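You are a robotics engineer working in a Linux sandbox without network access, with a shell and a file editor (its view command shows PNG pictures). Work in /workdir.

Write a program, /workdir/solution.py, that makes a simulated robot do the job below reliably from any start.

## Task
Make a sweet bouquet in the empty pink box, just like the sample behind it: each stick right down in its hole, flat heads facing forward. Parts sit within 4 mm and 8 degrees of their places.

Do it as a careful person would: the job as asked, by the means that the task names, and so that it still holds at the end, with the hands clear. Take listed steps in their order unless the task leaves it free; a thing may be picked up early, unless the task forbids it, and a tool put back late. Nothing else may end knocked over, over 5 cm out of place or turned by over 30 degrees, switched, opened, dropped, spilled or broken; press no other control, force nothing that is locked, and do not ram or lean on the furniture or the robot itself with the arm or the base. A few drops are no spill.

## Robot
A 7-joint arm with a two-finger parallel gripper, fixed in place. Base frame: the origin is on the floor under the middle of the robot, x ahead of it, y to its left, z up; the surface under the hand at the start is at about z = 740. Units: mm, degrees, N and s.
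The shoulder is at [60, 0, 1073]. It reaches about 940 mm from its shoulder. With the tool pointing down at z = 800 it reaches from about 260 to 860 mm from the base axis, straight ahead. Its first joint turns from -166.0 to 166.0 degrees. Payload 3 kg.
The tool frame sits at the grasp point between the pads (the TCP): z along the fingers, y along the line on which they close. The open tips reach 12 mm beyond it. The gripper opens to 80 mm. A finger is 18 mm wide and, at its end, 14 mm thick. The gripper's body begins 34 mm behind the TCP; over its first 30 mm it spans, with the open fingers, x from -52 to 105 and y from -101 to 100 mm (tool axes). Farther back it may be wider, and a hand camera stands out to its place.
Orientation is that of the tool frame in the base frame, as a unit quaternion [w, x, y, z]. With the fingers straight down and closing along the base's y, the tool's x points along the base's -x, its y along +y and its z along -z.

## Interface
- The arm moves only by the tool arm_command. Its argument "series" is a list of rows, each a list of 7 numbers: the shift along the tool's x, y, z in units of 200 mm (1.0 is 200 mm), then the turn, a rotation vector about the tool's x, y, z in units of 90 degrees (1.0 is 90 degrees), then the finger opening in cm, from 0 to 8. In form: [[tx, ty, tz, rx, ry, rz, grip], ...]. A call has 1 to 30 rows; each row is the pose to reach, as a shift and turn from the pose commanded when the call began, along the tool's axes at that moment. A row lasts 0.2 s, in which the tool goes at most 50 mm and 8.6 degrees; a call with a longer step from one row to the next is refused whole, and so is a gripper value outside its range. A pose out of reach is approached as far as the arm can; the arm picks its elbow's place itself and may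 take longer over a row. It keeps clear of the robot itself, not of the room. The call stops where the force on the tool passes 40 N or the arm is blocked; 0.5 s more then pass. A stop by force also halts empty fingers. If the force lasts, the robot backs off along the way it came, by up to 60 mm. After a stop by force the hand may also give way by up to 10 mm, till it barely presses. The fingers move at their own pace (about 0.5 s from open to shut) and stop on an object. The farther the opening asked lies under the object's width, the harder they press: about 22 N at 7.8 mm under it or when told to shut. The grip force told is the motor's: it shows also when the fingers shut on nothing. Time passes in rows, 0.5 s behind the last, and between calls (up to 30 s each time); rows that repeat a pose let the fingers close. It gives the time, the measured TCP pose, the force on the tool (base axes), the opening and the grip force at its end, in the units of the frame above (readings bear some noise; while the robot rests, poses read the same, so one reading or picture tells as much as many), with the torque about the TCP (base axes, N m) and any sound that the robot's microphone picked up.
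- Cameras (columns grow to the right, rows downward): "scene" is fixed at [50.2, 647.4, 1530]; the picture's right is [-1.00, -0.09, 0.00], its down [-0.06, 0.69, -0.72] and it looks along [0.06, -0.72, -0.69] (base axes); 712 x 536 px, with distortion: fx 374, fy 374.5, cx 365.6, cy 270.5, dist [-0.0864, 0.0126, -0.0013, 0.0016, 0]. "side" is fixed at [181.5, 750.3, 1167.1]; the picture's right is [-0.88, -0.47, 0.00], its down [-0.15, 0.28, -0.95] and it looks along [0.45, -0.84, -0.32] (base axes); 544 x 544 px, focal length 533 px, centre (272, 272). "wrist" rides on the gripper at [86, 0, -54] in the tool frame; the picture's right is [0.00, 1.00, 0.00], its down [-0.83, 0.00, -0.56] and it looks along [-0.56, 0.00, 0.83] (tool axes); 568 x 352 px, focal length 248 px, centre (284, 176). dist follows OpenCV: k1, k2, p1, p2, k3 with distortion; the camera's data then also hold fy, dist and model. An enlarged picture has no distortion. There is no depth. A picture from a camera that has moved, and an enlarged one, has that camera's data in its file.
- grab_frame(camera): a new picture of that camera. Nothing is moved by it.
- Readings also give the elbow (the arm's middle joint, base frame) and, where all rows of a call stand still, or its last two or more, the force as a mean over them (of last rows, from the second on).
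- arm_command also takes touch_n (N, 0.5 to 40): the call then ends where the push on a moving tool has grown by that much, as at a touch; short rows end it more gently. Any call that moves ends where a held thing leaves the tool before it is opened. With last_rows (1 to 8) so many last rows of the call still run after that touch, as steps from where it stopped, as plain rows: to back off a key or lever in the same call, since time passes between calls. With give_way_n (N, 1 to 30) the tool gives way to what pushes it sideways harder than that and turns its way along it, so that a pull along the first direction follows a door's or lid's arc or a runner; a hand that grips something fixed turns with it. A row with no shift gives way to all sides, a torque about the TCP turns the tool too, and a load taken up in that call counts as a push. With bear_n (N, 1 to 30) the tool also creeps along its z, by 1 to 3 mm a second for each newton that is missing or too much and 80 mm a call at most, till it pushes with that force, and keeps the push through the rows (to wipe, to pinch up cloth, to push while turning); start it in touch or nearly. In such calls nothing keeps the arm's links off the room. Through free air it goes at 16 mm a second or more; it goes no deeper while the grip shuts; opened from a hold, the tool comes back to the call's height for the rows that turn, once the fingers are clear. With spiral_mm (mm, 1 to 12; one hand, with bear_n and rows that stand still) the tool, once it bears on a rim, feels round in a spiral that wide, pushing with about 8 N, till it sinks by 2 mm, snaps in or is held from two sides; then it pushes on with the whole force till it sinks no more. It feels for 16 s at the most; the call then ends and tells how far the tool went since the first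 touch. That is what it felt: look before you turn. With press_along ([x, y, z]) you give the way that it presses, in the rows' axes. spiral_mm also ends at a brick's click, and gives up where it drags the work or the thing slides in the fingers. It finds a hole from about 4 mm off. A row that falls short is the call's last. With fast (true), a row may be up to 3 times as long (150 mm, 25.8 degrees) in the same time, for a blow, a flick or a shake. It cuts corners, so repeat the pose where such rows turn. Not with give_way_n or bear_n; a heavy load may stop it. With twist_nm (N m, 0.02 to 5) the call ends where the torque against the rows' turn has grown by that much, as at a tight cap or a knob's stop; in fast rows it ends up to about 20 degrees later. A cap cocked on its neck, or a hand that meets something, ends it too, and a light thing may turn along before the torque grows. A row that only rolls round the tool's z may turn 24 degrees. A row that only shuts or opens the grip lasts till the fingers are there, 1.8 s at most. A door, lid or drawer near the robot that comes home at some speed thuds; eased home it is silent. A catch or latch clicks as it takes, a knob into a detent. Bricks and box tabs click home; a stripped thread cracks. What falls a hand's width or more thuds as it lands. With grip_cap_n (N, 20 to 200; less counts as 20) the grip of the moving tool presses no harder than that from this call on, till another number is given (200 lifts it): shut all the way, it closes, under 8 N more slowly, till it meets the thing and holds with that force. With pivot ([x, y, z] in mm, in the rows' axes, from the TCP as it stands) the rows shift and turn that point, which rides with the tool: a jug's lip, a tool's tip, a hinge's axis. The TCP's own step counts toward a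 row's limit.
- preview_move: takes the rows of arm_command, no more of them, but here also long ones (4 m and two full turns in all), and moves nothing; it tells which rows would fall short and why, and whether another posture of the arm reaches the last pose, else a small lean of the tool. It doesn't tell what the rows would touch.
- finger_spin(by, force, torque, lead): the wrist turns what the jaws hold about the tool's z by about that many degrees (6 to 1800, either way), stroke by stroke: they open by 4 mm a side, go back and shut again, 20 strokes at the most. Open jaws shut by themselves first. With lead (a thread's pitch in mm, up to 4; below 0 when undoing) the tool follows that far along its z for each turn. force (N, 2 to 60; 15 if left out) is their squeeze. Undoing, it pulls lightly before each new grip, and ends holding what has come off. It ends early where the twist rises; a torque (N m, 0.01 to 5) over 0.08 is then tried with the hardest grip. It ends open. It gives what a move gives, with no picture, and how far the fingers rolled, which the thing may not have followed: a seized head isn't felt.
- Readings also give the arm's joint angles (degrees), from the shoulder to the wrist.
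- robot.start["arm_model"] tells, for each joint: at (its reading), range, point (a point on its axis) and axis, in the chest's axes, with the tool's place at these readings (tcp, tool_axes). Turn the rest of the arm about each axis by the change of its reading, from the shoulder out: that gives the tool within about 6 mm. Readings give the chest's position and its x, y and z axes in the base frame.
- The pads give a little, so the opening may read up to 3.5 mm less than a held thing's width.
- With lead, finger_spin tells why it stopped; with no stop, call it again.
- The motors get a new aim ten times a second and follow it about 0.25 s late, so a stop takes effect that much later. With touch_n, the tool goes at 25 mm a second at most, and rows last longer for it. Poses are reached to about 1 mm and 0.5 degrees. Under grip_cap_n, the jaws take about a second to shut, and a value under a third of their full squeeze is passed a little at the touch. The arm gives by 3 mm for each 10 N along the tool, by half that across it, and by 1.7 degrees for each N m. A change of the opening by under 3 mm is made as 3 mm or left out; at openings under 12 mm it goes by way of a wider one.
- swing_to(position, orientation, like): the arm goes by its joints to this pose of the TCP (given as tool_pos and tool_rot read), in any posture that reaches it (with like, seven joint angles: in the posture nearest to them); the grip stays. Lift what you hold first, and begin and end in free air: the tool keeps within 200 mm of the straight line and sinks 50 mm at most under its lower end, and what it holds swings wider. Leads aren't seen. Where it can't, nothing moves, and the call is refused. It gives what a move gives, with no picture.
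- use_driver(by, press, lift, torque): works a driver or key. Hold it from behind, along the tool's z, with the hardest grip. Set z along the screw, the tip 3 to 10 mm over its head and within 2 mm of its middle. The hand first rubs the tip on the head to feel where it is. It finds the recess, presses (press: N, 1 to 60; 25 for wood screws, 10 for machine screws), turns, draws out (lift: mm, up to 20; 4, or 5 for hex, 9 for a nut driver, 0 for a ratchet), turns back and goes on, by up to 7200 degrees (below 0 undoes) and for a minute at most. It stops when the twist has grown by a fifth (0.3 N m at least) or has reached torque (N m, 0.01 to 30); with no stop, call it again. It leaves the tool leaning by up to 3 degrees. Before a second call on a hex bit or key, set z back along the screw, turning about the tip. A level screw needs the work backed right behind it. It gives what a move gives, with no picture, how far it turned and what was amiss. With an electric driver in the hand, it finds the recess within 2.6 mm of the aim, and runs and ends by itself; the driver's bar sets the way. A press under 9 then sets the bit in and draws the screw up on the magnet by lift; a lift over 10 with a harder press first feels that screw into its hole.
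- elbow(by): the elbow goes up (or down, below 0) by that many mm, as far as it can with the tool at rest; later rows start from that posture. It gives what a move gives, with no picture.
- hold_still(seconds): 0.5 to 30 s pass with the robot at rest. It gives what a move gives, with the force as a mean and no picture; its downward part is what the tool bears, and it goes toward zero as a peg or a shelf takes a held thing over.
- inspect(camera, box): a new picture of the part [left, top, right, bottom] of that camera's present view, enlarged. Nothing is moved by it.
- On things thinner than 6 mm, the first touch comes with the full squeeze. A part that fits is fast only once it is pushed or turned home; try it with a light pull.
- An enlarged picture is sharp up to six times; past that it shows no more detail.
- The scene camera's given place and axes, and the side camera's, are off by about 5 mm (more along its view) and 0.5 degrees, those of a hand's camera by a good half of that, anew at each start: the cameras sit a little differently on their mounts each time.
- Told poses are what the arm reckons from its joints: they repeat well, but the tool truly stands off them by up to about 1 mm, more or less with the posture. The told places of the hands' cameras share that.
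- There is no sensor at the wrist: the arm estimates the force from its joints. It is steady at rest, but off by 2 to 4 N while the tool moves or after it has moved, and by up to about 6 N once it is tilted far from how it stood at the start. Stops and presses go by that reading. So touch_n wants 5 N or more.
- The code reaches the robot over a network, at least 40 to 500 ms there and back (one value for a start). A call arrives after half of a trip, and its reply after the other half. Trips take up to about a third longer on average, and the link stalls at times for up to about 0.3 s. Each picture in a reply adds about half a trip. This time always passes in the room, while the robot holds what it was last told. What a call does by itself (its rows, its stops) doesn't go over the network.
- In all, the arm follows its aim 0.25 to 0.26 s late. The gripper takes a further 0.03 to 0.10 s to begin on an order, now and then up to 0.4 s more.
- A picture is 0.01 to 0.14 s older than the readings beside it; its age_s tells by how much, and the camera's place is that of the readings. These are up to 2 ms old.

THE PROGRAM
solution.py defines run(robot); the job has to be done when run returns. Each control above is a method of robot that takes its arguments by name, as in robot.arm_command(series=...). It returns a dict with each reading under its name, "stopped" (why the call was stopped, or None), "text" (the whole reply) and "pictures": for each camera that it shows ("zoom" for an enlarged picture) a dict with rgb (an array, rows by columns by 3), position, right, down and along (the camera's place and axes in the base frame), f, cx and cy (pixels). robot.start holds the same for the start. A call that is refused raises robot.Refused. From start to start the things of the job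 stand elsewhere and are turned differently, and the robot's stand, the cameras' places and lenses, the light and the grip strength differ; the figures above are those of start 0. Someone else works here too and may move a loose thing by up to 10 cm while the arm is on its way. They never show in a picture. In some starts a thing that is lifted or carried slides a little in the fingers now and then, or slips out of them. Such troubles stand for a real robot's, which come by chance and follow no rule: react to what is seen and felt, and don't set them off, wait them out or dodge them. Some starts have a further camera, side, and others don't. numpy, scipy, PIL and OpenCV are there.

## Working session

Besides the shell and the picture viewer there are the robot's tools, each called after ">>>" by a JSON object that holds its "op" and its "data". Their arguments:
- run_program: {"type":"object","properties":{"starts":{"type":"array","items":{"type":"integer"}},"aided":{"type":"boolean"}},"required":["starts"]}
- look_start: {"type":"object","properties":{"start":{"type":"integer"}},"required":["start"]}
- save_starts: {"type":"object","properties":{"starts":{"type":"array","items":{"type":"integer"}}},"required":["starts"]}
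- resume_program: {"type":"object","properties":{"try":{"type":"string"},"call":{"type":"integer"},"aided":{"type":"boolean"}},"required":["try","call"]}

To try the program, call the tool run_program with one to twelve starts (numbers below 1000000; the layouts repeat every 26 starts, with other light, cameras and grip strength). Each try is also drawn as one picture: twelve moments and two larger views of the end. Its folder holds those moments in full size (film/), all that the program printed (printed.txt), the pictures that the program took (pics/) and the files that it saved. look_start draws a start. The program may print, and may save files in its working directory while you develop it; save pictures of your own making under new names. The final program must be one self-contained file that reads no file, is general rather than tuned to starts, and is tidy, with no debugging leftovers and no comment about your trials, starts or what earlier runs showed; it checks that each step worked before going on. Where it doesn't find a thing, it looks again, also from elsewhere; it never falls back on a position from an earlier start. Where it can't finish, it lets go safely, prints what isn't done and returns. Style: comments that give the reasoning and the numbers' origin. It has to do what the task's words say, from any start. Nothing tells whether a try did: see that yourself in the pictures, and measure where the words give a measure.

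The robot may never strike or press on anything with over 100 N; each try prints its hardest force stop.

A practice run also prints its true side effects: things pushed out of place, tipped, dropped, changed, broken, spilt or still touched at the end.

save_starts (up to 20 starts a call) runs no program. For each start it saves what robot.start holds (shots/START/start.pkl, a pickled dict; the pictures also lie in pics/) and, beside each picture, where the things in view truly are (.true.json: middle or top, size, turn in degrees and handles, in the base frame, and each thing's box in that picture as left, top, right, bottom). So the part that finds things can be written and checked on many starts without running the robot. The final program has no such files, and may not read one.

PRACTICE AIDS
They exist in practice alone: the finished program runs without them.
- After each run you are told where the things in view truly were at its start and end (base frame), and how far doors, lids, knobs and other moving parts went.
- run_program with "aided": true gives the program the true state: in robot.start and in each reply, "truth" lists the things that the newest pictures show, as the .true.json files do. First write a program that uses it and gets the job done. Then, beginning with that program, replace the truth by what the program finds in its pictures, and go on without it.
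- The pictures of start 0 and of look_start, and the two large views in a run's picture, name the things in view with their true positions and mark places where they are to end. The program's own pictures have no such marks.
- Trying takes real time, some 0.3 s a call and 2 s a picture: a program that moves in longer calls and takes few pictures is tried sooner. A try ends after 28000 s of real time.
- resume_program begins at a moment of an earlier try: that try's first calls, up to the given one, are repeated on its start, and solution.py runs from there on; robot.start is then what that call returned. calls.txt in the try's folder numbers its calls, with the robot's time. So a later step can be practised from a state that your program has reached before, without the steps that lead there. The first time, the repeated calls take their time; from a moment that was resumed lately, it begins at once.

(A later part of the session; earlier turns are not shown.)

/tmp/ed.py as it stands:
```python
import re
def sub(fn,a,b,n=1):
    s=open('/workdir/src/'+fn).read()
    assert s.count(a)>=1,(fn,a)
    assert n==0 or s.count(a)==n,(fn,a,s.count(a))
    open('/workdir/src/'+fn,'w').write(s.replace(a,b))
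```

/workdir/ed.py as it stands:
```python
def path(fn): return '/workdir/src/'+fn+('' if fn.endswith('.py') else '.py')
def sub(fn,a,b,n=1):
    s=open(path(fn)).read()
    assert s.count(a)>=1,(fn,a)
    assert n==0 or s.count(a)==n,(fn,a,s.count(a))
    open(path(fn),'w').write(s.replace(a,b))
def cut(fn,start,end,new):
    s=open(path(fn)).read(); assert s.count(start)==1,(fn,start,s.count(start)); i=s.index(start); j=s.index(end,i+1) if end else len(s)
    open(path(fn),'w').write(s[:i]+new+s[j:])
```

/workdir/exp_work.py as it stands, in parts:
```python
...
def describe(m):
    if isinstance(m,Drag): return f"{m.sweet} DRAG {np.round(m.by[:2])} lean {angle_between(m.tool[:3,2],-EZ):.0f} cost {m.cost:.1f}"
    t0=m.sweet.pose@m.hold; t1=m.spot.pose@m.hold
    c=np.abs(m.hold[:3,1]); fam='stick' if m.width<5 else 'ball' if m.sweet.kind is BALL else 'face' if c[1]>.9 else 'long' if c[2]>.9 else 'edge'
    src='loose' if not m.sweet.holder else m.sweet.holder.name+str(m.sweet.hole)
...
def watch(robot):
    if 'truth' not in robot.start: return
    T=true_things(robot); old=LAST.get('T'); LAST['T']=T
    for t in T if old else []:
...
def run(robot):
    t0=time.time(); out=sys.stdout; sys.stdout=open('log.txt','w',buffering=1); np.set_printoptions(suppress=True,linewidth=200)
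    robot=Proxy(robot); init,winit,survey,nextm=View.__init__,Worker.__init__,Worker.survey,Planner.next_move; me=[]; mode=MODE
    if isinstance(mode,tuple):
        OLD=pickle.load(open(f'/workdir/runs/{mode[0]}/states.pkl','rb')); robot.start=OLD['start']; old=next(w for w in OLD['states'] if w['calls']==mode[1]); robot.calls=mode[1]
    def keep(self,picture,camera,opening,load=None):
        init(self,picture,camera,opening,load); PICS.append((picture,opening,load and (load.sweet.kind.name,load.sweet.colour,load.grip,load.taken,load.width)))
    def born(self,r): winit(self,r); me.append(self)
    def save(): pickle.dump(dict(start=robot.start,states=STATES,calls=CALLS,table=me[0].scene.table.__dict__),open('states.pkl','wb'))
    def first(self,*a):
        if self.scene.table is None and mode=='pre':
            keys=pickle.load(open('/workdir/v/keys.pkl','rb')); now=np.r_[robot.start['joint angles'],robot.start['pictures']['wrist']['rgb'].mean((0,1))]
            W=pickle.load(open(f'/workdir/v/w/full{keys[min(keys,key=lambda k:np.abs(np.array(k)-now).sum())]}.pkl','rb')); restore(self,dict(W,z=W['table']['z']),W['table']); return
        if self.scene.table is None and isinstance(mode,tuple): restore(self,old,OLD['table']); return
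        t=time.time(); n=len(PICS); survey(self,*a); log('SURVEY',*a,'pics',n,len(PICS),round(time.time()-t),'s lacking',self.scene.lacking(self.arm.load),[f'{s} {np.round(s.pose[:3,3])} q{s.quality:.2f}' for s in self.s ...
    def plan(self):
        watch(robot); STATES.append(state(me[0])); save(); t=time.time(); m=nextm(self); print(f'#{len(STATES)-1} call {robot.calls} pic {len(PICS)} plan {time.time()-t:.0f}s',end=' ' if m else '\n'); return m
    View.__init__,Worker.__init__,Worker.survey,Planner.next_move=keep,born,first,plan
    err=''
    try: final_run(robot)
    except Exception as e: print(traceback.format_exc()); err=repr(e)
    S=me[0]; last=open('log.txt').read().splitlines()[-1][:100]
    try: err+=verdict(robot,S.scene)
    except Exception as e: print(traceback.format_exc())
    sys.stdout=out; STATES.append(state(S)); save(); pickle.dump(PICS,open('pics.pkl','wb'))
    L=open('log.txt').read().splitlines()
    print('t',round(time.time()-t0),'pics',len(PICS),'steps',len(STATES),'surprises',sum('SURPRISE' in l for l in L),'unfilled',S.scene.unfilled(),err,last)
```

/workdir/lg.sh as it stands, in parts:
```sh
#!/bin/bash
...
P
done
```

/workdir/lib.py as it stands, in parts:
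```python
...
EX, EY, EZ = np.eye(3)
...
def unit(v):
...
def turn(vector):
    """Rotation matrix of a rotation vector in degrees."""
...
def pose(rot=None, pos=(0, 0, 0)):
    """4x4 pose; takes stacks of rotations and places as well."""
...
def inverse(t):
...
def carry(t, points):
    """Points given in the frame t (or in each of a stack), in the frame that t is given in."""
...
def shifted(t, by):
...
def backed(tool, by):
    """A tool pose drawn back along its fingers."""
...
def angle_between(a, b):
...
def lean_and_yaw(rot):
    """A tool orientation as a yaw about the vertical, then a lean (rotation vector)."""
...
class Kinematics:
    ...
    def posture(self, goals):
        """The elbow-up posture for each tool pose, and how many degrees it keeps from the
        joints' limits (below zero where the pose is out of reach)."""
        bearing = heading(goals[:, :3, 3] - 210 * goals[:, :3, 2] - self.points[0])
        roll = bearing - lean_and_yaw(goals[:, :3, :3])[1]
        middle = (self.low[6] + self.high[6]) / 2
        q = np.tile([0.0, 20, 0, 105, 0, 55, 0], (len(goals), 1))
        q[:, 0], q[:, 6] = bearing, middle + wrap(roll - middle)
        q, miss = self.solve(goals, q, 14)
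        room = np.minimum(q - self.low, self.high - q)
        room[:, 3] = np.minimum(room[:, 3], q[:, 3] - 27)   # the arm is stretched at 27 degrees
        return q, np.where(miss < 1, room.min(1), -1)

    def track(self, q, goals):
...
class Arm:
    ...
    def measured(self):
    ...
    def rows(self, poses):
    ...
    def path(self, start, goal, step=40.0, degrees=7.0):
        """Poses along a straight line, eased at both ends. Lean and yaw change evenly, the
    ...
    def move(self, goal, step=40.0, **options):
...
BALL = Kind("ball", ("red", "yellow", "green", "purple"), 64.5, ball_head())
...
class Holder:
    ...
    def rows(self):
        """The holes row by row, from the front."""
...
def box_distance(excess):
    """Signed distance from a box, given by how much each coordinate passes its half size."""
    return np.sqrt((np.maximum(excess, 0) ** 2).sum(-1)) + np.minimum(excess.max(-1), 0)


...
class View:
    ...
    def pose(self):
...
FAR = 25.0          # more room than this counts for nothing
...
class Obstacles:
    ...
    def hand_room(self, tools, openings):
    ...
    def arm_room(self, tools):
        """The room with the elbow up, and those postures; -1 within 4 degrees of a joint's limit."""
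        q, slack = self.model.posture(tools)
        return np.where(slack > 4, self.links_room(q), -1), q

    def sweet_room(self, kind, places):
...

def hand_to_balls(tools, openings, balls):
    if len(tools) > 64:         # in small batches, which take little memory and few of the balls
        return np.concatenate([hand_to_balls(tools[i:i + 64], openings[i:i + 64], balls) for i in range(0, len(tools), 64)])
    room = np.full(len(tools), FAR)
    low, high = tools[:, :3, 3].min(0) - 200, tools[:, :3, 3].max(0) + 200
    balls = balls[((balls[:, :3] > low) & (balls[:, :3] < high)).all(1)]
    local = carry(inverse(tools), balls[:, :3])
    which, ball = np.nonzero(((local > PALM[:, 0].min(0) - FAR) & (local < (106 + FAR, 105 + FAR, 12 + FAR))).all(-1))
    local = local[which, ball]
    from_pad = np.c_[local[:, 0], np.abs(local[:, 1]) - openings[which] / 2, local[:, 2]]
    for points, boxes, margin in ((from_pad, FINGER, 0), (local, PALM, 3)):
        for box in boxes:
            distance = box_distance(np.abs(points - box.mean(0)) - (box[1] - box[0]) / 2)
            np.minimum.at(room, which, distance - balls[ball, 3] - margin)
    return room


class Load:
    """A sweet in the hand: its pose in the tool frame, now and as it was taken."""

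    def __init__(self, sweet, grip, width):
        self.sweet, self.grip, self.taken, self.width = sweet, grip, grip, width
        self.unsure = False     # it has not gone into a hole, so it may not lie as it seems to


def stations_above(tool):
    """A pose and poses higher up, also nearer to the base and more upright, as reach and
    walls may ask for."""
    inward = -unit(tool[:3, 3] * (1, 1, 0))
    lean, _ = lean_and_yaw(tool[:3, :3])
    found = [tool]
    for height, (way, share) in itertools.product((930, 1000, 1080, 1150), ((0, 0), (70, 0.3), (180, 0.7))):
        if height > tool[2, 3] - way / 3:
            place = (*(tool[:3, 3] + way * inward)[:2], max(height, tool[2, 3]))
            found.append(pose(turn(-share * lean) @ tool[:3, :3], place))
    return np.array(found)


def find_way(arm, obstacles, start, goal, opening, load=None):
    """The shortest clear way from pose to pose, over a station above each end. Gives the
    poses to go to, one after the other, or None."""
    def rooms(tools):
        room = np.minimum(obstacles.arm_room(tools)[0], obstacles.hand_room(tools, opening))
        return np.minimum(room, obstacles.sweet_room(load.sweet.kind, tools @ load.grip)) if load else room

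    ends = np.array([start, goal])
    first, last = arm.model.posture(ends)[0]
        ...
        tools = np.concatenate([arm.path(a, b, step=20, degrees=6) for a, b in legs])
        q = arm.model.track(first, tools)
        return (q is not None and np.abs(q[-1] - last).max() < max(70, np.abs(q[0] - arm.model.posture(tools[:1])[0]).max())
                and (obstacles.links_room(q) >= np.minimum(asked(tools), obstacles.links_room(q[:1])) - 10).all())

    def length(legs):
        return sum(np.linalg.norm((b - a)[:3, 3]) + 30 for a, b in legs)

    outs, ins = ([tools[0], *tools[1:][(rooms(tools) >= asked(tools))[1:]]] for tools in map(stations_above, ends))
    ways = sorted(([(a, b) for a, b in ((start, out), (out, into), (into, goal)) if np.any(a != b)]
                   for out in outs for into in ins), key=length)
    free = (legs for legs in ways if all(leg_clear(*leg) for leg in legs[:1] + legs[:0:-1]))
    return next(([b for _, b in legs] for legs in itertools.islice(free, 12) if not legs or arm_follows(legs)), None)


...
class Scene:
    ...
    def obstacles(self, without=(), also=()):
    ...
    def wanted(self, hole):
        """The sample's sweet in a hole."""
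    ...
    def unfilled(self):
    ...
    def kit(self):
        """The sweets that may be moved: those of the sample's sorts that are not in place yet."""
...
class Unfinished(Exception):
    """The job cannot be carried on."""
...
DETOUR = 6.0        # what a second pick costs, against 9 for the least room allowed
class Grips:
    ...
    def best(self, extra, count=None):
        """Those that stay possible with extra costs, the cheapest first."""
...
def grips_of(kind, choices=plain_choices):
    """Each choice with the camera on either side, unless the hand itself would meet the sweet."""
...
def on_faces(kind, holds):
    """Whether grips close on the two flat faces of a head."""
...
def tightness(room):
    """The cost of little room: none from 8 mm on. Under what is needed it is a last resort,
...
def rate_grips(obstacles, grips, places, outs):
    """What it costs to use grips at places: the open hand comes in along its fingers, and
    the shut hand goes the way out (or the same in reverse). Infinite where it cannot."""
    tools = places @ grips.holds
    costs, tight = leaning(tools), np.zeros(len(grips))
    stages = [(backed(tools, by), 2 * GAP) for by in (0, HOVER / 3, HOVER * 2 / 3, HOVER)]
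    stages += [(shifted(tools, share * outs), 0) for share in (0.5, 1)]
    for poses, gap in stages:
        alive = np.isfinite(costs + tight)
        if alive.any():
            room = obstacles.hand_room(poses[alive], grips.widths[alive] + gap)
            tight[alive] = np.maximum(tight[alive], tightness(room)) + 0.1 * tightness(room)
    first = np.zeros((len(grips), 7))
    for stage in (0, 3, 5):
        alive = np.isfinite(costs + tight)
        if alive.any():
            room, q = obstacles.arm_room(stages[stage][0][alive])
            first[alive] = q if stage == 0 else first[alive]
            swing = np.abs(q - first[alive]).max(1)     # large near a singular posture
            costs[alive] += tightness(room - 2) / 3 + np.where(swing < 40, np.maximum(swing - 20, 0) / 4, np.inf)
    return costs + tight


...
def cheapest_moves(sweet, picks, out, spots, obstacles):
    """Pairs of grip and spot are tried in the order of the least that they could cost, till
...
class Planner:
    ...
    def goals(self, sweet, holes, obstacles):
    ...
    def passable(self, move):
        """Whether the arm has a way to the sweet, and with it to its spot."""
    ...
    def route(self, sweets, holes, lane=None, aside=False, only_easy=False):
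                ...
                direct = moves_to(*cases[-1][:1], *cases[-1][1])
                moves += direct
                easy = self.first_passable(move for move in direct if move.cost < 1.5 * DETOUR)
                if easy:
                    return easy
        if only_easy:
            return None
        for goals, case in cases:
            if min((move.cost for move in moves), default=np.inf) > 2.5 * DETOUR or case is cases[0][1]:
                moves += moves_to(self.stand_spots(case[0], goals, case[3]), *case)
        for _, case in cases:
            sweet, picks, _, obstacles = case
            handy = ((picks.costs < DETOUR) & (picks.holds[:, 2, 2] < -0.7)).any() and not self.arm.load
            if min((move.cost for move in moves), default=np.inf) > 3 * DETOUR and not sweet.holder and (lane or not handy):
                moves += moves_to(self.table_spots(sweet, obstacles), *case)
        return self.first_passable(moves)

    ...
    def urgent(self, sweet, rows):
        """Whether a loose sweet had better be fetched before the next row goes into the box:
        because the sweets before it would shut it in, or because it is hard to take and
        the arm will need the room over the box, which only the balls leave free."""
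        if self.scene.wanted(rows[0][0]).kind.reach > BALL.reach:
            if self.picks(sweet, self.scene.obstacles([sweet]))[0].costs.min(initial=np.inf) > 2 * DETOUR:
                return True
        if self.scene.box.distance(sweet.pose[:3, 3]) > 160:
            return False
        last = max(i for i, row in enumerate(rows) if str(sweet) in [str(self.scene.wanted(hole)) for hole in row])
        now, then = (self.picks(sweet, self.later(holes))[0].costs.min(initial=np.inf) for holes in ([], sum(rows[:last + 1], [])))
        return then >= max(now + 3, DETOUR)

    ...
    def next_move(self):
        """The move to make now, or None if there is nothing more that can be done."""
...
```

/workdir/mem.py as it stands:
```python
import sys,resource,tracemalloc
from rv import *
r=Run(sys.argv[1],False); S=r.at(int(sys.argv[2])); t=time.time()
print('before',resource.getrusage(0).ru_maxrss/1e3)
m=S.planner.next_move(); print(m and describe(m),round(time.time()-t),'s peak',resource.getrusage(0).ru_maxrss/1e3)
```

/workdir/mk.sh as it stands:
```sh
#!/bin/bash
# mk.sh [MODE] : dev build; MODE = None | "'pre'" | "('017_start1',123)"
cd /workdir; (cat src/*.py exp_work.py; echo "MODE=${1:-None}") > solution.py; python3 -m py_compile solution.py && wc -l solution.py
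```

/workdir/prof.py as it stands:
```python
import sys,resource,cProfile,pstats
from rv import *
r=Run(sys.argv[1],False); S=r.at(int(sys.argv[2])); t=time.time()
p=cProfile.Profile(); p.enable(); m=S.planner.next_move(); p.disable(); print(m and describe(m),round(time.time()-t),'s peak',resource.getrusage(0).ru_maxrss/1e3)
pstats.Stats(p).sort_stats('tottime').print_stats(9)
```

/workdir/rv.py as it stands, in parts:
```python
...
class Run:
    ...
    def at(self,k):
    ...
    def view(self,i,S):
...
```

```bash
cd /workdir && cat > t.py <<'E'
from ed import *
sub('c_things','''    return np.sqrt((np.maximum(excess, 0) ** 2).sum(-1)) + np.minimum(excess.max(-1), 0)
''','''    axes = np.moveaxis(excess, -1, 0)
    return np.sqrt(sum(np.maximum(axis, 0) ** 2 for axis in axes)) + np.minimum(functools.reduce(np.maximum, axes), 0)
''')
cut('g_room','    local = carry(inverse(tools), balls[:, :3])\n    which','class Load','''    local = carry(inverse(tools), balls[:, :3])
    x, y, z = np.moveaxis(local, -1, 0)
    which, ball = np.nonzero((np.abs(x - 27) < 79 + FAR) & (np.abs(y) < 105 + FAR) & (z > -145 - FAR) & (z < 12 + FAR))
    local = local[which, ball]
    from_pad = np.c_[local[:, 0], np.abs(local[:, 1]) - openings[which] / 2, local[:, 2]]
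    distances = [box_distance(np.abs(points - box.mean(0)) - (box[1] - box[0]) / 2) - margin
                 for points, boxes, margin in ((from_pad, FINGER, 0), (local, PALM, 3)) for box in boxes]
    np.minimum.at(room, which, functools.reduce(np.minimum, distances) - balls[ball, 3])
    return room


''')
sub('g_room','''def hand_to_balls(tools, openings, balls):
''','''def hand_to_balls(tools, openings, balls):
    """The room between the hand and small balls. All its boxes lie within x = 27 +- 79, y = +-105 and z = -145 to 12."""
''')
E
python3 t.py; python3 prof.py 028_start111 -1 | cut -c1-150 | grep -v '^$' | head -8; cat > t.py <<'E'
from rv import *
r=Run('028_start110',False)
for k in (25,26,27,28,29): print(k,r.at(k).scene.unfilled())
S=r.at(29); sc=S.scene; P=S.planner
s=[s for s in sc.kit()][0]; ob=sc.obstacles([s])
print(s,P.rows())
for g in P.goals(s,[14],ob):
    G=grips_of(s.kind); c=rate_grips(ob,G,g.pose,g.out); b=G.best(c,5); print(g.pose[:3,3],b.costs,on_faces(s.kind,b.holds),[angle_between(h[:3,2],-EZ) for h in b.holds])
    T=g.pose@G.holds; f=on_faces(s.kind,G.holds)
    for i in np.flatnonzero(f)[:26]: print('  ',round(angle_between(T[i,:3,2],-EZ)),[round(x[0],1) for x in (ob.hand_room(T[i:i+1],20),ob.hand_room(backed(T[i:i+1],60),20),ob.arm_room(T[i:i+1])[0],ob.arm_room(backed(T[i:i+1],60))[0],ob.model.posture(T[i:i+1])[1])],round(c[i],1))
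picks,out=P.picks(s,ob); mv=cheapest_moves(s,picks,out,P.goals(s,[14],ob),ob); print([(round(m.cost,1),P.passable(m)) for m in mv])
E
python3 t.py
```

```text
green ball stand0->box 3 ball tilt 0 lean 1,2 cost 0.0 5 s peak 194.464
         1005279 function calls (1004241 primitive calls) in 5.307 seconds
   Ordered by: internal time
   List reduced from 302 to 9 due to restriction <9>
   ncalls  tottime  percall  cumtime  percall filename:lineno(function)
  864/101    1.641    0.002    3.348    0.033 /workdir/lib.py:1207(hand_to_balls)
    28511    0.568    0.000    0.568    0.000 {method 'reduce' of 'numpy.ufunc' objects}
    35018    0.462    0.000    0.462    0.000 /workdir/lib.py:400(<genexpr>)
25 [14]
26 [14]
27 [14]
28 [14]
29 [14]
gold star [[14]]
[510.4 498.5 890.5] [0.  0.  0.  0.  0.5] [ True  True  True  True  True] [np.float64(0.0), np.float64(0.0), np.float64(0.0), np.float64(0.0), np.float64(14.999999999999996)]
   73 [np.float64(-25.2), np.float64(-25.1), np.float64(-1.0), np.float64(-1.0), np.float64(-1.0)] inf
   73 [np.float64(-25.7), np.float64(-22.2), np.float64(-1.0), np.float64(-1.0), np.float64(-1.0)] inf
   58 [np.float64(-24.7), np.float64(-16.8), np.float64(-1.0), np.float64(-1.0), np.float64(-1.0)] inf
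   58 [np.float64(-24.7), np.float64(-16.8), np.float64(-1.0), np.float64(-1.0), np.float64(-1.0)] inf
   43 [np.float64(-18.3), np.float64(-15.4), np.float64(-14.2), np.float64(25.0), np.float64(14.5)] inf
   43 [np.float64(-16.5), np.float64(-16.1), np.float64(-9.3), np.float64(25.0), np.float64(14.5)] inf
   28 [np.float64(-14.0), np.float64(8.7), np.float64(25.0), np.float64(25.0), np.float64(37.9)] inf
   28 [np.float64(-15.3), np.float64(12.9), np.float64(25.0), np.float64(25.0), np.float64(38.2)] inf
   13 [np.float64(-16.4), np.float64(21.8), np.float64(25.0), np.float64(25.0), np.float64(61.3)] inf
   13 [np.float64(-15.5), np.float64(25.0), np.float64(25.0), np.float64(25.0), np.float64(61.8)] inf
   2 [np.float64(3.6), np.float64(25.0), np.float64(25.0), np.float64(25.0), np.float64(65.0)] 5.4
   2 [np.float64(9.5), np.float64(25.0), np.float64(25.0), np.float64(25.0), np.float64(65.5)] 0.0
   17 [np.float64(17.9), np.float64(25.0), np.float64(25.0), np.float64(25.0), np.float64(50.5)] 0.0
   17 [np.float64(23.4), np.float64(25.0), np.float64(25.0), np.float64(25.0), np.float64(49.7)] 0.0
   32 [np.float64(19.8), np.float64(25.0), np.float64(25.0), np.float64(-1.0), np.float64(18.9)] inf
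   32 [np.float64(25.0), np.float64(25.0), np.float64(25.0), np.float64(-1.0), np.float64(15.2)] inf
   47 [np.float64(19.5), np.float64(25.0), np.float64(-1.0), np.float64(-1.0), np.float64(-1.0)] inf
   47 [np.float64(25.0), np.float64(25.0), np.float64(-1.0), np.float64(-1.0), np.float64(-1.0)] inf
   62 [np.float64(17.8), np.float64(25.0), np.float64(-1.0), np.float64(-1.0), np.float64(-1.0)] inf
   62 [np.float64(23.3), np.float64(25.0), np.float64(-1.0), np.float64(-1.0), np.float64(-1.0)] inf
   77 [np.float64(16.6), np.float64(25.0), np.float64(-1.0), np.float64(-1.0), np.float64(-1.0)] inf
   77 [np.float64(21.6), np.float64(25.0), np.float64(-1.0), np.float64(-1.0), np.float64(-1.0)] inf
   92 [np.float64(16.7), np.float64(25.0), np.float64(-1.0), np.float64(-1.0), np.float64(-1.0)] inf
   92 [np.float64(20.3), np.float64(25.0), np.float64(-1.0), np.float64(-1.0), np.float64(-1.0)] inf
   107 [np.float64(17.9), np.float64(16.9), np.float64(-1.0), np.float64(-1.0), np.float64(-1.0)] inf
   107 [np.float64(19.6), np.float64(15.2), np.float64(-1.0), np.float64(-1.0), np.float64(-1.0)] inf
[510.4 498.5 890.5] [0.  0.  0.  0.  0.5] [ True  True  True  True  True] [np.float64(0.0), np.float64(0.0), np.float64(0.0), np.float64(0.0), np.float64(14.999999999999996)]
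   107 [np.float64(5.5), np.float64(4.6), np.float64(-1.0), np.float64(-1.0), np.float64(-1.0)] inf
   107 [np.float64(11.2), np.float64(1.7), np.float64(-1.0), np.float64(-1.0), np.float64(-1.0)] inf
   92 [np.float64(16.7), np.float64(-2.0), np.float64(-1.0), np.float64(-1.0), np.float64(-1.0)] inf
   92 [np.float64(20.3), np.float64(-7.5), np.float64(-1.0), np.float64(-1.0), np.float64(-1.0)] inf
   77 [np.float64(16.6), np.float64(12.0), np.float64(-1.0), np.float64(-1.0), np.float64(-1.0)] inf
   77 [np.float64(21.6), np.float64(11.9), np.float64(-1.0), np.float64(-1.0), np.float64(-1.0)] inf
   62 [np.float64(17.8), np.float64(25.0), np.float64(-1.0), np.float64(-1.0), np.float64(-1.0)] inf
   62 [np.float64(23.3), np.float64(25.0), np.float64(-1.0), np.float64(-1.0), np.float64(-1.0)] inf
   47 [np.float64(19.5), np.float64(25.0), np.float64(-1.0), np.float64(-1.0), np.float64(-1.0)] inf
   47 [np.float64(25.0), np.float64(25.0), np.float64(-1.0), np.float64(-1.0), np.float64(-1.0)] inf
   32 [np.float64(19.8), np.float64(25.0), np.float64(25.0), np.float64(-1.0), np.float64(18.9)] inf
   32 [np.float64(25.0), np.float64(25.0), np.float64(25.0), np.float64(-1.0), np.float64(15.2)] inf
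   17 [np.float64(17.9), np.float64(25.0), np.float64(25.0), np.float64(25.0), np.float64(24.2)] 0.0
   17 [np.float64(23.4), np.float64(25.0), np.float64(25.0), np.float64(25.0), np.float64(24.2)] 0.0
   2 [np.float64(7.8), np.float64(25.0), np.float64(25.0), np.float64(25.0), np.float64(23.4)] 0.0
   2 [np.float64(13.0), np.float64(25.0), np.float64(25.0), np.float64(25.0), np.float64(23.4)] 0.0
   13 [np.float64(-6.5), np.float64(21.8), np.float64(25.0), np.float64(25.0), np.float64(21.3)] inf
   13 [np.float64(-2.1), np.float64(25.0), np.float64(25.0), np.float64(25.0), np.float64(21.3)] inf
   28 [np.float64(-18.0), np.float64(14.2), np.float64(25.0), np.float64(25.0), np.float64(15.8)] inf
   28 [np.float64(-13.6), np.float64(18.0), np.float64(25.0), np.float64(25.0), np.float64(15.6)] inf
   43 [np.float64(-16.6), np.float64(1.5), np.float64(-14.2), np.float64(25.0), np.float64(12.0)] inf
   43 [np.float64(-14.5), np.float64(5.7), np.float64(-9.3), np.float64(25.0), np.float64(11.8)] inf
   58 [np.float64(-24.7), np.float64(-15.8), np.float64(-1.0), np.float64(-1.0), np.float64(-1.0)] inf
   58 [np.float64(-24.7), np.float64(-12.0), np.float64(-1.0), np.float64(-1.0), np.float64(-1.0)] inf
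   73 [np.float64(-25.2), np.float64(-25.1), np.float64(-1.0), np.float64(-1.0), np.float64(-1.0)] inf
   73 [np.float64(-25.2), np.float64(-22.2), np.float64(-1.0), np.float64(-1.0), np.float64(-1.0)] inf
[(np.float64(0.0), False), (np.float64(0.0), False), (np.float64(0.0), False), (np.float64(0.0), False), (np.float64(0.0), False), (np.float64(0.0), False), (np.float64(0.0), False), (np.float64(0.0), False)]
```

```bash
cd /workdir && cat > stops.py <<'E'
import sys,pickle,numpy as np
for d in sys.argv[1:]:
    D=pickle.load(open(f'/workdir/runs/{d}/states.pkl','rb')); marks=[s['calls'] for s in D['states']]
    for i,(n,k,r) in enumerate(D['calls']):
        st=r.get('stopped')
        if st and not k.get('touch_n') or st and '40' in st: print(d,'call',i,'step',sum(m<=i for m in marks)-1,st[:110],r['tool_pos'],r['contact_force'],k.get('touch_n'))
E
python3 stops.py 028_start110 028_start113 028_start114 028_start117; grep -v "settle\|stop " runs/028_start110/log.txt | awk '/^#18 /,/^#21 /' | cut -c1-150; ./lg.sh 028_start113 028_start114 028_start116 028_start117 028_start118 | cut -c1-170
```

```text
028_start110 call 588 step 26 stopped in row 1: the force on the tool passed its limit at 40 N (the readings are from after the stop); the c [672.7, 131.8, 889.0] [-0.4, -1.2, 0.4] None
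028_start110 call 696 step 31 stopped in row 1: the force on the tool passed its limit at 40 N (the readings are from after the stop); the c [616.0, 285.3, 888.3] [-1.5, -1.3, -0.2] None
028_start110 call 1308 step 69 stopped in row 7: the held thing left the tool; the commanded pose is now the measured one [666.1, 94.4, 940.5] [-1.9, -1.4, -0.8] None
028_start110 call 1578 step 84 stopped in row 1: the force on the tool passed its limit at 40 N (the readings are from after the stop); the c [619.5, 281.1, 889.1] [-0.3, -0.4, 0.3] None
028_start110 call 1800 step 97 stopped in row 1: the force on the tool passed its limit at 40 N (the readings are from after the stop); the c [669.9, 127.6, 889.1] [-2.2, -1.1, -0.2] None
#18 call 417 pic 105 plan 4s blue swirl loose->stand 3 edge tilt 63 lean 23,63 cost 13.2
   sight 40.7 [-1.1  0.9 -0.2] [0.6 2.  0.5]
   shut True 37.1 40.0 [-1.3 -1.4  1.3] [ 0.3  0.7 -0.3]
   load False turn [0. 0. 0.] tip [0. 0. 0.] w 37.1 at [-0.  0.  0.]
   holder True [ 0.1 -0.8] 0.0
   down -2.6 False [ 0.5 -0.7  0.4]
   down -10.0 False [ 0.1 -2.1  0.8]
SURPRISE a blue swirl did not go into its hole
SURVEY [278.1 685.2 846.3] pics 108 112 33 s lacking [] []
      TRUE moved swirl lollipop [-120.0, 338.0, 1069.0] yaw 161.0 tilt 98 608
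#19 call 447 pic 112 plan 3s blue swirl loose->table None edge tilt 63 lean 23,45 cost 28.8
SURPRISE a blue swirl slipped out of the fingers
SURVEY [220.  340.  747.3] pics 112 117 19 s lacking [] ['blue swirl [214. 340. 746.] q0.74']
   check 1 99.0 [-2.4 -0.6 -1.4] 0
   check 3 100.0 [1.5 2.6 0.1] 0
   check 5 99.2 [ 2.1  0.5 -0.9] 0
   check 4 98.3 [2.5 0.  0.2] 0
   check 2 96.7 [-2.6  0.2  0.1] 0
   check 6 56.0 [-3.1 -0.3 -0.6] -1.7
   check 8 68.3 [ 4.2 -0.7 -0.1] -0.4
   check 7 72.5 [-4.4 -0.5  0.2] 0.5
   check 11 70.8 [-4.  -1.2 -0.6] -1.2
   check 0 65.8 [-0.3 -1.6 -0.2] -1.1
      TRUE moved swirl lollipop [190.0, 372.0, 746.0] yaw 38.0 tilt 90 252
#20 call 470 pic 120 plan 7s blue swirl loose->box 9 edge tilt 67 lean 30,72 cost 15.4
   sight 97.5 [ 0.2  0.  -0. ] [-0.   0.3 -0. ]
   shut True 38.2 40.0 [ 0.  -1.1  0.4] [-0.5 -0.2  0.1]
   load True turn [ 0.1 -0.  -0.1] tip [ 0.1 -0.2  0.1] w 38.2 at [40. 40.  0.]
   holder True [-0.3 -0.6] 0.1
   down -0.6 True [-0.6 -0.5  1.6]
   sight 92.5 [ 2.6  2.2 -1.3] [ 0.5  2.1 -0.2]
   check 1 95.8 [-2.5 -0.7 -1.5] 0
   check 3 99.2 [1.6 2.6 0.1] 0
   check 5 100.0 [ 2.2  0.6 -1.1] 0
   check 4 98.3 [ 2.6 -0.  -0. ] 0
   check 2 98.3 [-2.6  0.2  0. ] 0
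   check 6 56.8 [-3.3 -0.3 -0.8] -1.3
   check 8 67.5 [ 4.3 -0.7 -0.1] -0.9
   check 7 75.0 [-4.4 -0.5  0.1] 0.5
   check 11 67.9 [-4.4 -1.  -0.8] -1.5
   check 0 62.1 [-0.2 -1.7 -0.1] -1.2
   check 9 67.2 [ 3.8 -0.7 -0.7] -0.6
      TRUE moved swirl lollipop [511.0, 447.0, 813.0] yaw 54.0 tilt 14 43
#21 call 496 pic 127 plan 1s orange toffee stand4->box 12 face tilt 0 lean 1,2 cost 0.0
== 028_start113
 | 
     SURVEY pics 0 31 430 s lacking [] ['blue swirl [477. 622. 782.] q0.82', 'orange toffee [796. 351. 747.] q0.79', 'blue swirl [799. 313. 746.] q0.78', 'orange toffee [
#0 pic 31 plan 58s orange toffee DRAG [ 69. -58.] lean 10 cost 32.7 | 
#2 pic 38 plan 158s orange toffee DRAG [-15.  26.] lean 10 cost 28.3 | 
#3 pic 41 plan 23s blue swirl DRAG [-69.  58.] lean 20 cost 38.7 | 
#4 pic 44 plan 18s orange toffee loose->stand 7 long tilt 90 lean 20,90 cost 39.5 | -1.4
#10 pic 71 plan 26s orange toffee DRAG [10. 17.] lean 20 cost 28.8 | 
     SURPRISE a orange toffee is not as it should be
     SURVEY [781.1 375.3 746.7] pics 72 77 50 s lacking [] ['blue swirl [477. 622. 782.] q0.82', 'blue swirl [729. 371. 746.] q0.85', 'orange toffee [781. 385. 747.] q0.7
#11 pic 80 plan 27s orange toffee DRAG [-30.  52.] lean 10 cost 28.8 | 
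#12 pic 83 plan 23s orange toffee loose->stand 1 edge tilt 70 lean 20,70 cost 29.9 | 1.5
#14 pic 91 pink swirl box7->box 7 face tilt 0 lean 6,4 cost 0.0 | -0.2
#16 pic 96 plan 25s blue swirl loose->stand 0 edge tilt 90 lean 0,90 cost 26.7 | -0.1
#19 pic 108 plan 27s blue swirl loose->stand 0 edge tilt 80 lean 15,80 cost 31.3 | -0.2
== 028_start114
 | 
     SURVEY pics 0 28 440 s lacking [] ['yellow ball [ 506. -432.  754.] q0.79', 'blue swirl [ 587. -186.  841.] q0.61']
#7 pic 58 plan 4s blue swirl loose->box 6 face tilt 0 lean 1,12 cost 0.0 | 
     SURPRISE a blue swirl is no longer where it was
     SURVEY [ 587.5 -186.3  840.8] pics 59 64 35 s lacking [] ['blue swirl [ 375. -120.  746.] q0.64']
#9 pic 71 pink swirl box7->box 7 face tilt 0 lean 6,4 cost 0.0 | -0.3
#11 pic 76 plan 1s blue swirl box9->box 9 face tilt 0 lean 14,12 cost 0.0 | 0.0
== 028_start116
 | 
     SURVEY pics 0 29 364 s lacking [] ['yellow ball [ 493. -507.  753.] q0.73', 'orange toffee [ 717. -414.  747.] q0.72', 'orange toffee [818. 316. 747.] q0.62']
#8 pic 64 plan 11s orange toffee DRAG [-60. 104.] lean 20 cost 28.4 | 
#11 pic 75 blue swirl box9->box 9 face tilt 0 lean 14,12 cost 0.0 | -0.4
== 028_start117
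 | 
     SURVEY pics 0 34 605 s lacking [] ['pink swirl [ 690. -530.  745.] q0.81', 'blue swirl [ 671. -358.  795.] q0.81', 'pink swirl [615. 350. 745.] q0.75', 'orange toffe
#0 pic 34 plan 8s orange toffee DRAG [16. 89.] lean 30 cost 45.1 | 
#1 pic 37 plan 10s orange toffee loose->stand 6 long tilt 90 lean 10,90 cost 26.2 | -0.7
#5 pic 53 plan 6s yellow ball stand8->box 2 ball tilt 0 lean 1,7 cost 0.0 | 
     SURPRISE the hand found no way with a yellow ball
     SURVEY [635.8 -77.4 818.2] pics 55 58 17 s lacking [] ['pink swirl [ 690. -530.  745.] q0.81', 'blue swirl [ 671. -358.  795.] q0.81', 'pink swirl [617. 349. 745.] q
#10 pic 76 plan 15s pink swirl DRAG [-28.  10.] lean 20 cost 32.0 | 
#14 pic 91 plan 1s blue swirl box9->box 9 face tilt 0 lean 14,12 cost 0.0 | -0.2
== 028_start118
 | 
     SURVEY pics 0 29 387 s lacking [] ['orange toffee [ 815. -219.  747.] q0.66', 'orange toffee [763. 101. 747.] q0.70']
#7 pic 59 plan 3s orange toffee loose->stand 0 long tilt 90 lean 10,90 cost 25.8 | -1.2
#9 pic 67 blue swirl box9->box 9 face tilt 0 lean 14,12 cost 0.0 | -0.3
```

```bash
cd /workdir && cat > calls.py <<'E'
import sys,pickle,numpy as np
np.set_printoptions(suppress=True,precision=1,linewidth=200)
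D=pickle.load(open(f'/workdir/runs/{sys.argv[1]}/states.pkl','rb'))
for i in range(int(sys.argv[2]),int(sys.argv[3])):
    n,k,r=D['calls'][i]
    s=np.array(k['series']) if 'series' in k else None
    print(i,n,'' if s is None else f"{len(s)} {s[-1,:3]*200} {s[-1,3:6]*90} g{s[-1,6]*10:.0f}",k.get('touch_n',''),r.get('tool_pos'),r.get('contact_force'),r.get('gripper_width'),r.get('grasp_force'),(r.get('stopped') or '')[:40],[a for a in r if a.startswith(('out of','sound'))])
E
python3 calls.py 028_start110 584 592; python3 calls.py 028_start110 693 699;  grep -v "settle\|stop " runs/028_start110/log.txt | awk '/^#26 /,/^#27 /' | cut -c1-150; echo; python3 - <<'E'
import pickle
D=pickle.load(open('/workdir/runs/028_start117/states.pkl','rb')); print([s['calls'] for s in D['states']][5:7])
E
```

```text
584 arm_command 3 [-1.2  3.9 -1.5] [ 1.   0.6 -0.1] g20  [672.8, 132.3, 947.9] [-0.5, -1.0, 1.2] 19.9 0.0  []
585 grab_frame   None None None None  []
586 arm_command 3 [-1.3 -0.2 -0.4] [-0.2  0.3 -0.4] g20  [674.2, 131.3, 948.5] [-0.7, -1.5, 0.8] 19.9 0.1  []
587 arm_command 22 [ 0.2 -0.1 59.8] [0.1 0.1 0. ] g20 8.0 [673.4, 131.0, 888.7] [-0.8, -1.3, 0.6] 19.9 0.1  []
588 arm_command 1 [0. 0. 0.] [0. 0. 0.] g0  [672.7, 131.8, 889.0] [-0.4, -1.2, 0.4] 12.1 41.0 stopped in row 1: the force on the tool  []
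589 arm_command 6 [  0.7  -1.  -52. ] [-0. -0. -0.] g0  [672.2, 131.8, 941.9] [-0.7, -1.8, 0.2] 12.1 40.9  []
590 arm_command 7 [149.1  60.5   1.1] [-1.1 -0.8  0.6] g0  [617.9, 283.0, 941.0] [-0.6, -2.2, 0.6] 12.1 41.4  []
591 grab_frame   None None None None  []
693 grab_frame   None None None None  []
694 arm_command 3 [ 0.8  0.1 -0.2] [ 0.1 -0.3 -0. ] g20  [614.9, 286.0, 948.3] [-0.5, -0.7, 0.9] 19.9 0.0  []
695 arm_command 22 [ 0.1  0.  59.7] [-0.   0.1  0. ] g20 8.0 [615.9, 285.3, 888.1] [-1.4, -1.8, 0.5] 19.9 0.0  []
696 arm_command 1 [0. 0. 0.] [0. 0. 0.] g0  [616.0, 285.3, 888.3] [-1.5, -1.3, -0.2] 12.1 40.7 stopped in row 1: the force on the tool  []
697 arm_command 6 [ -1.    0.2 -52. ] [-0. -0. -0.] g0  [616.0, 285.3, 940.6] [-1.5, -1.5, -0.3] 12.1 41.1  []
698 arm_command 8 [-180.1  -87.4    3. ] [0.3 1.1 0.2] g0  [669.9, 92.4, 941.3] [-1.6, -0.3, 0.0] 12.1 41.1  []
#26 call 584 pic 147 plan 23s gold star stand2->stand 3 face tilt 0 lean 1,0 cost 18.0
   holder True [0.2 0.1] 0.1
   sight 82.2 [ 0.  -1.  -0.1] [0.2 0.3 0.3]
   shut True 12.1 12.0 [-0.4 -1.2  0.4] [-0.2  0.4 -0.2]
   load True turn [-0.2  0.4  0. ] tip [ 0.9  0.6 -0. ] w 12.1 at [ 0. -0. -0.]
   holder True [0.3 0.6] 0.1
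   down -0.1 False [-1.2 -1.7  3.5]
   sight 70.7 [2.9 1.1 0.1] [-1.3  0.5  0.2]
      TRUE moved star pick [621.0, 283.0, 828.0] yaw -48.0 tilt 2 160
#27 call 600 pic 151 plan 23s gold star stand3->stand 2 face tilt 0 lean 1,0 cost 21.0

[171, 192]
```

```bash
cd /workdir && python3 calls.py 028_start117 176 186; awk '/^#5 /,/^#7 /' runs/028_start117/log.txt | cut -c1-150; cat > t.py <<'E'
from rv import *
r=Run('028_start117',False); S=r.at(5); sc=S.scene; arm=S.arm
m=S.planner.next_move(); print(describe(m))
C=r.D['calls']
i=[i for i in range(171,192) if C[i][0]=='grab_frame'][1]
for j in range(i-3,i+2):
  if 'joint angles' in C[j][2]: arm.reading=C[j][2]; print(j,C[j][2]['joint angles'],arm.model.posture(arm.measured()[None])[0][0])
E
python3 t.py
```

```text
176 arm_command 1 [0. 0. 0.] [0. 0. 0.] g0  [542.8, 216.7, 814.6] [0.3, -0.1, 1.4] 25.8 34.0  []
177 arm_command 6 [  0.1  -0.9 -52. ] [-0. -0.  0.] g0  [543.0, 216.6, 866.8] [1.6, 0.6, 0.4] 25.8 34.0  []
178 arm_command 4 [  0.1  -1.  -63.4] [-0. -0. -0.] g0  [542.9, 216.7, 930.1] [0.6, 0.7, -0.5] 25.8 34.2  []
179 arm_command 30 [269.5  -9.8  -4.4] [  -9.3   -4.4 -168.4] g0  [557.5, -53.0, 934.3] [1.2, 2.5, 0.2] 25.8 34.2  []
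180 arm_command 3 [-17.9   4.3   1.4] [ 0.2 -0.5 13.3] g0  [558.4, -70.8, 935.4] [-0.2, 0.5, -0.5] 25.8 34.0  []
181 grab_frame   None None None None  []
182 arm_command 4 [ -8.   -0.  -64.3] [-0.  0. -0.] g0  [558.1, -71.0, 1000.4] [-0.4, 1.3, 0.4] 25.8 34.4  []
183 arm_command 6 [ 69.3 104.  -88.1] [ 6.  17.8 -4.8] g0  [686.5, -39.3, 1080.0] [1.0, 1.2, 1.2] 25.8 34.0  []
184 grab_frame   None None None None  []
185 arm_command 9 [-123.  -119.7    1.6] [-15.8  15.9 -27.3] g0  [531.7, -115.0, 1066.2] [1.5, 0.6, 2.0] 25.8 34.1  []
#5 call 171 pic 53 plan 6s yellow ball stand8->box 2 ball tilt 0 lean 1,7 cost 0.0
   holder True [ 0.6 -0.2] 0.1
   sight 97.5 [-0.  -0.3 -0.3] [-0.  -0.3  0. ]
   shut True 25.8 27.1 [ 0.3 -0.1  1.4] [0.  0.3 0.2]
   load True turn [-0.5  1.1  0. ] tip [ 1.3  0.6 -0. ] w 25.8 at [-80.   0.  60.]
SURPRISE the hand found no way with a yellow ball
      settle 33.3 33.4
      settle 36.8 36.8
SURVEY [635.8 -77.4 818.2] pics 55 58 17 s lacking [] ['pink swirl [ 690. -530.  745.] q0.81', 'blue swirl [ 671. -358.  795.] q0.81', 'pink swirl [61
      TRUE moved ball lollipop [643.0, -185.0, 1039.0] yaw 20.0 tilt 34 253
#6 call 192 pic 58 plan 2s yellow ball loose->box 2 ball tilt 1 lean 2,8 cost 0.0
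   load True turn [-0.2  1.1  0. ] tip [ 1.3  0.3 -0. ] w 25.8 at [ 80. -40.   0.]
   holder True [-1.1 -0.4] 0.1
   down 0.0 True [-1.4  2.4  1.1]
   sight 92.5 [-0.1  0.4 -0.3] [ 0.  -0.4  0. ]
      TRUE moved ball lollipop [635.0, -79.0, 794.0] yaw 96.0 tilt 7 39
#7 call 202 pic 61 plan 9s yellow ball loose->stand 7 ball tilt 75 lean 15,75 cost 11.9
yellow ball stand8->box 2 ball tilt 0 lean 1,7 cost 0.0
178 [22.0, 8.1, 2.2, 131.4, -0.9, 39.6, -66.2] [ 24.3   8.1  -0.1 131.4  -0.4  39.6 -66.4]
179 [13.6, 4.7, -18.3, 134.9, -6.8, 42.7, 100.5] [ -3.3   4.5  -1.4 134.9  -8.8  42.9 101.9]
180 [13.2, 5.2, -19.7, 134.0, -7.5, 43.5, 112.5] [ -4.9   4.9  -1.6 134.   -9.8  43.6 114.1]
182 [13.3, -1.5, -19.4, 130.9, -9.2, 53.1, 113.0] [ -4.9  -1.4  -1.3 131.   -8.7  53.  112.6]
```

```bash
cd /workdir && cat > t.py <<'E'
from rv import *
r=Run('028_start117'); S=r.at(5); sc=S.scene; arm=S.arm
m=S.planner.next_move()
C=r.D['calls']; arm.reading=C[180][2]; arm.aim=arm.measured(); sc.sweets.remove(m.sweet)
L=r.view(54,S).load; arm.load=L; ob=sc.obstacles()
print(L.grip-inverse(m.hold))
goal=shifted(m.spot.pose,m.spot.out)@inverse(L.grip)
print(goal[:3,3],ob.arm_room(goal[None]),ob.hand_room(goal[None],26),ob.sweet_room(BALL,(goal@L.grip)[None]))
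print(find_way(arm,ob,arm.aim,goal,25.8,L))
T=arm.path(arm.aim,goal,step=10,degrees=3.5); print(len(T),ob.arm_room(T)[0],ob.arm_room(T)[1][:,6])
E
python3 t.py
```

```text
[[0.  0.  0.  0.3]
 [0.  0.  0.  0. ]
 [0.  0.  0.  0.2]
 [0.  0.  0.  0. ]]
[638.5 -71.2 875. ] (array([25.]), array([[ -3.8,  22.8,  -2.1, 118.5,  -8.9,  41.3, 114.6]])) [13.5] [21.8]
[array([[  0.4,   0.9,  -0. , 638.5],
       [  0.9,  -0.4,  -0.1, -71.2],
       [ -0.1,   0. ,  -1. , 875. ],
       [  0. ,   0. ,   0. ,   1. ]])]
13 [25. 25. 25. 25. 25. 25. 25. 25. 25. 25. 25. 25. 25.] [114.2 114.2 114.3 114.4 114.5 114.5 114.5 114.6 114.6 114.6 114.6 114.6 114.6]
```

```bash
cd /workdir && cat > t.py <<'E'
from ed import *
sub('b_arm','''        room = np.minimum(q - self.low, self.high - q)
        room[:, 3] = np.minimum(room[:, 3], q[:, 3] - 27)   # the arm is stretched at 27 degrees
        return q, np.where(miss < 1, room.min(1), -1)
''','''        return q, np.where(miss < 1, self.slack(q), -1)

    def slack(self, q):
        """The degrees left to the nearest limit. The arm is stretched with its elbow at 27."""
        return np.minimum(np.minimum(q - self.low, self.high - q).min(1), q[:, 3] - 27)
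''')
sub('g_room','''-1 within 4 degrees of a joint's limit."""''','''-1 within 2 degrees of a joint's limit."""''')
sub('g_room','np.where(slack > 4,','np.where(slack > 2,')
sub('i_plan','''            costs[alive] += tightness(room - 2) / 3 + np.where''','''            room = np.minimum(room, 2 * obstacles.model.slack(q) - 6)   # corrections by eye take a few degrees
            costs[alive] += tightness(room - 2) / 3 + np.where''')
cut('g_room','def stations_above(tool):','def find_way','''def stations_above(tool, load=None):
    """A pose and poses higher up, also nearer to the base and more upright, as reach and
    walls may ask for. A leaning stick may have to go along its own line, past its neighbours."""
    inward = -unit(tool[:3, 3] * (1, 1, 0))
    lean, _ = lean_and_yaw(tool[:3, :3])
    found = [tool]
    for height, (way, share) in itertools.product((930, 1000, 1080, 1150), ((0, 0), (70, 0.3), (180, 0.7))):
        if height > tool[2, 3] - way / 3:
            place = (*(tool[:3, 3] + way * inward)[:2], max(height, tool[2, 3]))
            found.append(pose(turn(-share * lean) @ tool[:3, :3], place))
    line = (tool @ load.grip)[:3, 2] if load else -tool[:3, 2]
    if 4 < angle_between(line, EZ) < 50:
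        found += [shifted(tool, by * line) for by in (90, 140)]
    return np.array(found)


''')
sub('g_room',"for tools in map(stations_above, ends))","\n                 for tools in (stations_above(end, load) for end in ends))")
sub('g_room',"[1:]]] \n","[1:]]]\n")
sub('i_plan','''        if self.scene.wanted(rows[0][0]).kind.reach > BALL.reach:
''','''        if abs(sweet.pose[2, 2]) > 0.35:
            return True
        if self.scene.wanted(rows[0][0]).kind.reach > BALL.reach:
''')
sub('i_plan','''        because the sweets before it would shut it in, or because it is hard to take and
        the arm will need the room over the box, which only the balls leave free."""''','''        because it stands on end and may topple, because it is hard to take and the arm will need the
        room over the box, which only the balls leave free, or because those before it would shut it in."""''')
sub('i_plan','''            if min((move.cost for move in moves), default=np.inf) > 2.5 * DETOUR or case is cases[0][1]:
''','''            in_vain = case[0].holder and not aside and self.detours[str(case[0])] > 8
            if not in_vain and (min((move.cost for move in moves), default=np.inf) > 2.5 * DETOUR or case is cases[0][1]):
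''')
E
python3 t.py; python3 mem.py 028_start110 26;  python3 mem.py 028_start117 5
```

```text
before 153.488
gold star stand2->box 14 face tilt 0 lean 1,17 cost 0.0 1 s peak 166.104
before 123.916
blue swirl loose->stand 7 face tilt 30 lean 27,30 cost 7.3 2 s peak 157.116
```

```bash
cd /workdir && python3 - <<'E'
s=open('exp_work.py').read()
s=s.replace("        watch(robot); STATES.append","        if len(STATES)>48: raise Unfinished('dev cap')\n        watch(robot); STATES.append")
s=s.replace("print('t',round(time.time()-t0),","print('t',round(time.time()-t0),'MB',__import__('resource').getrusage(0).ru_maxrss//1000,")
open('exp_work.py','w').write(s)
E
./mk.sh
```

```text
2716 solution.py
```

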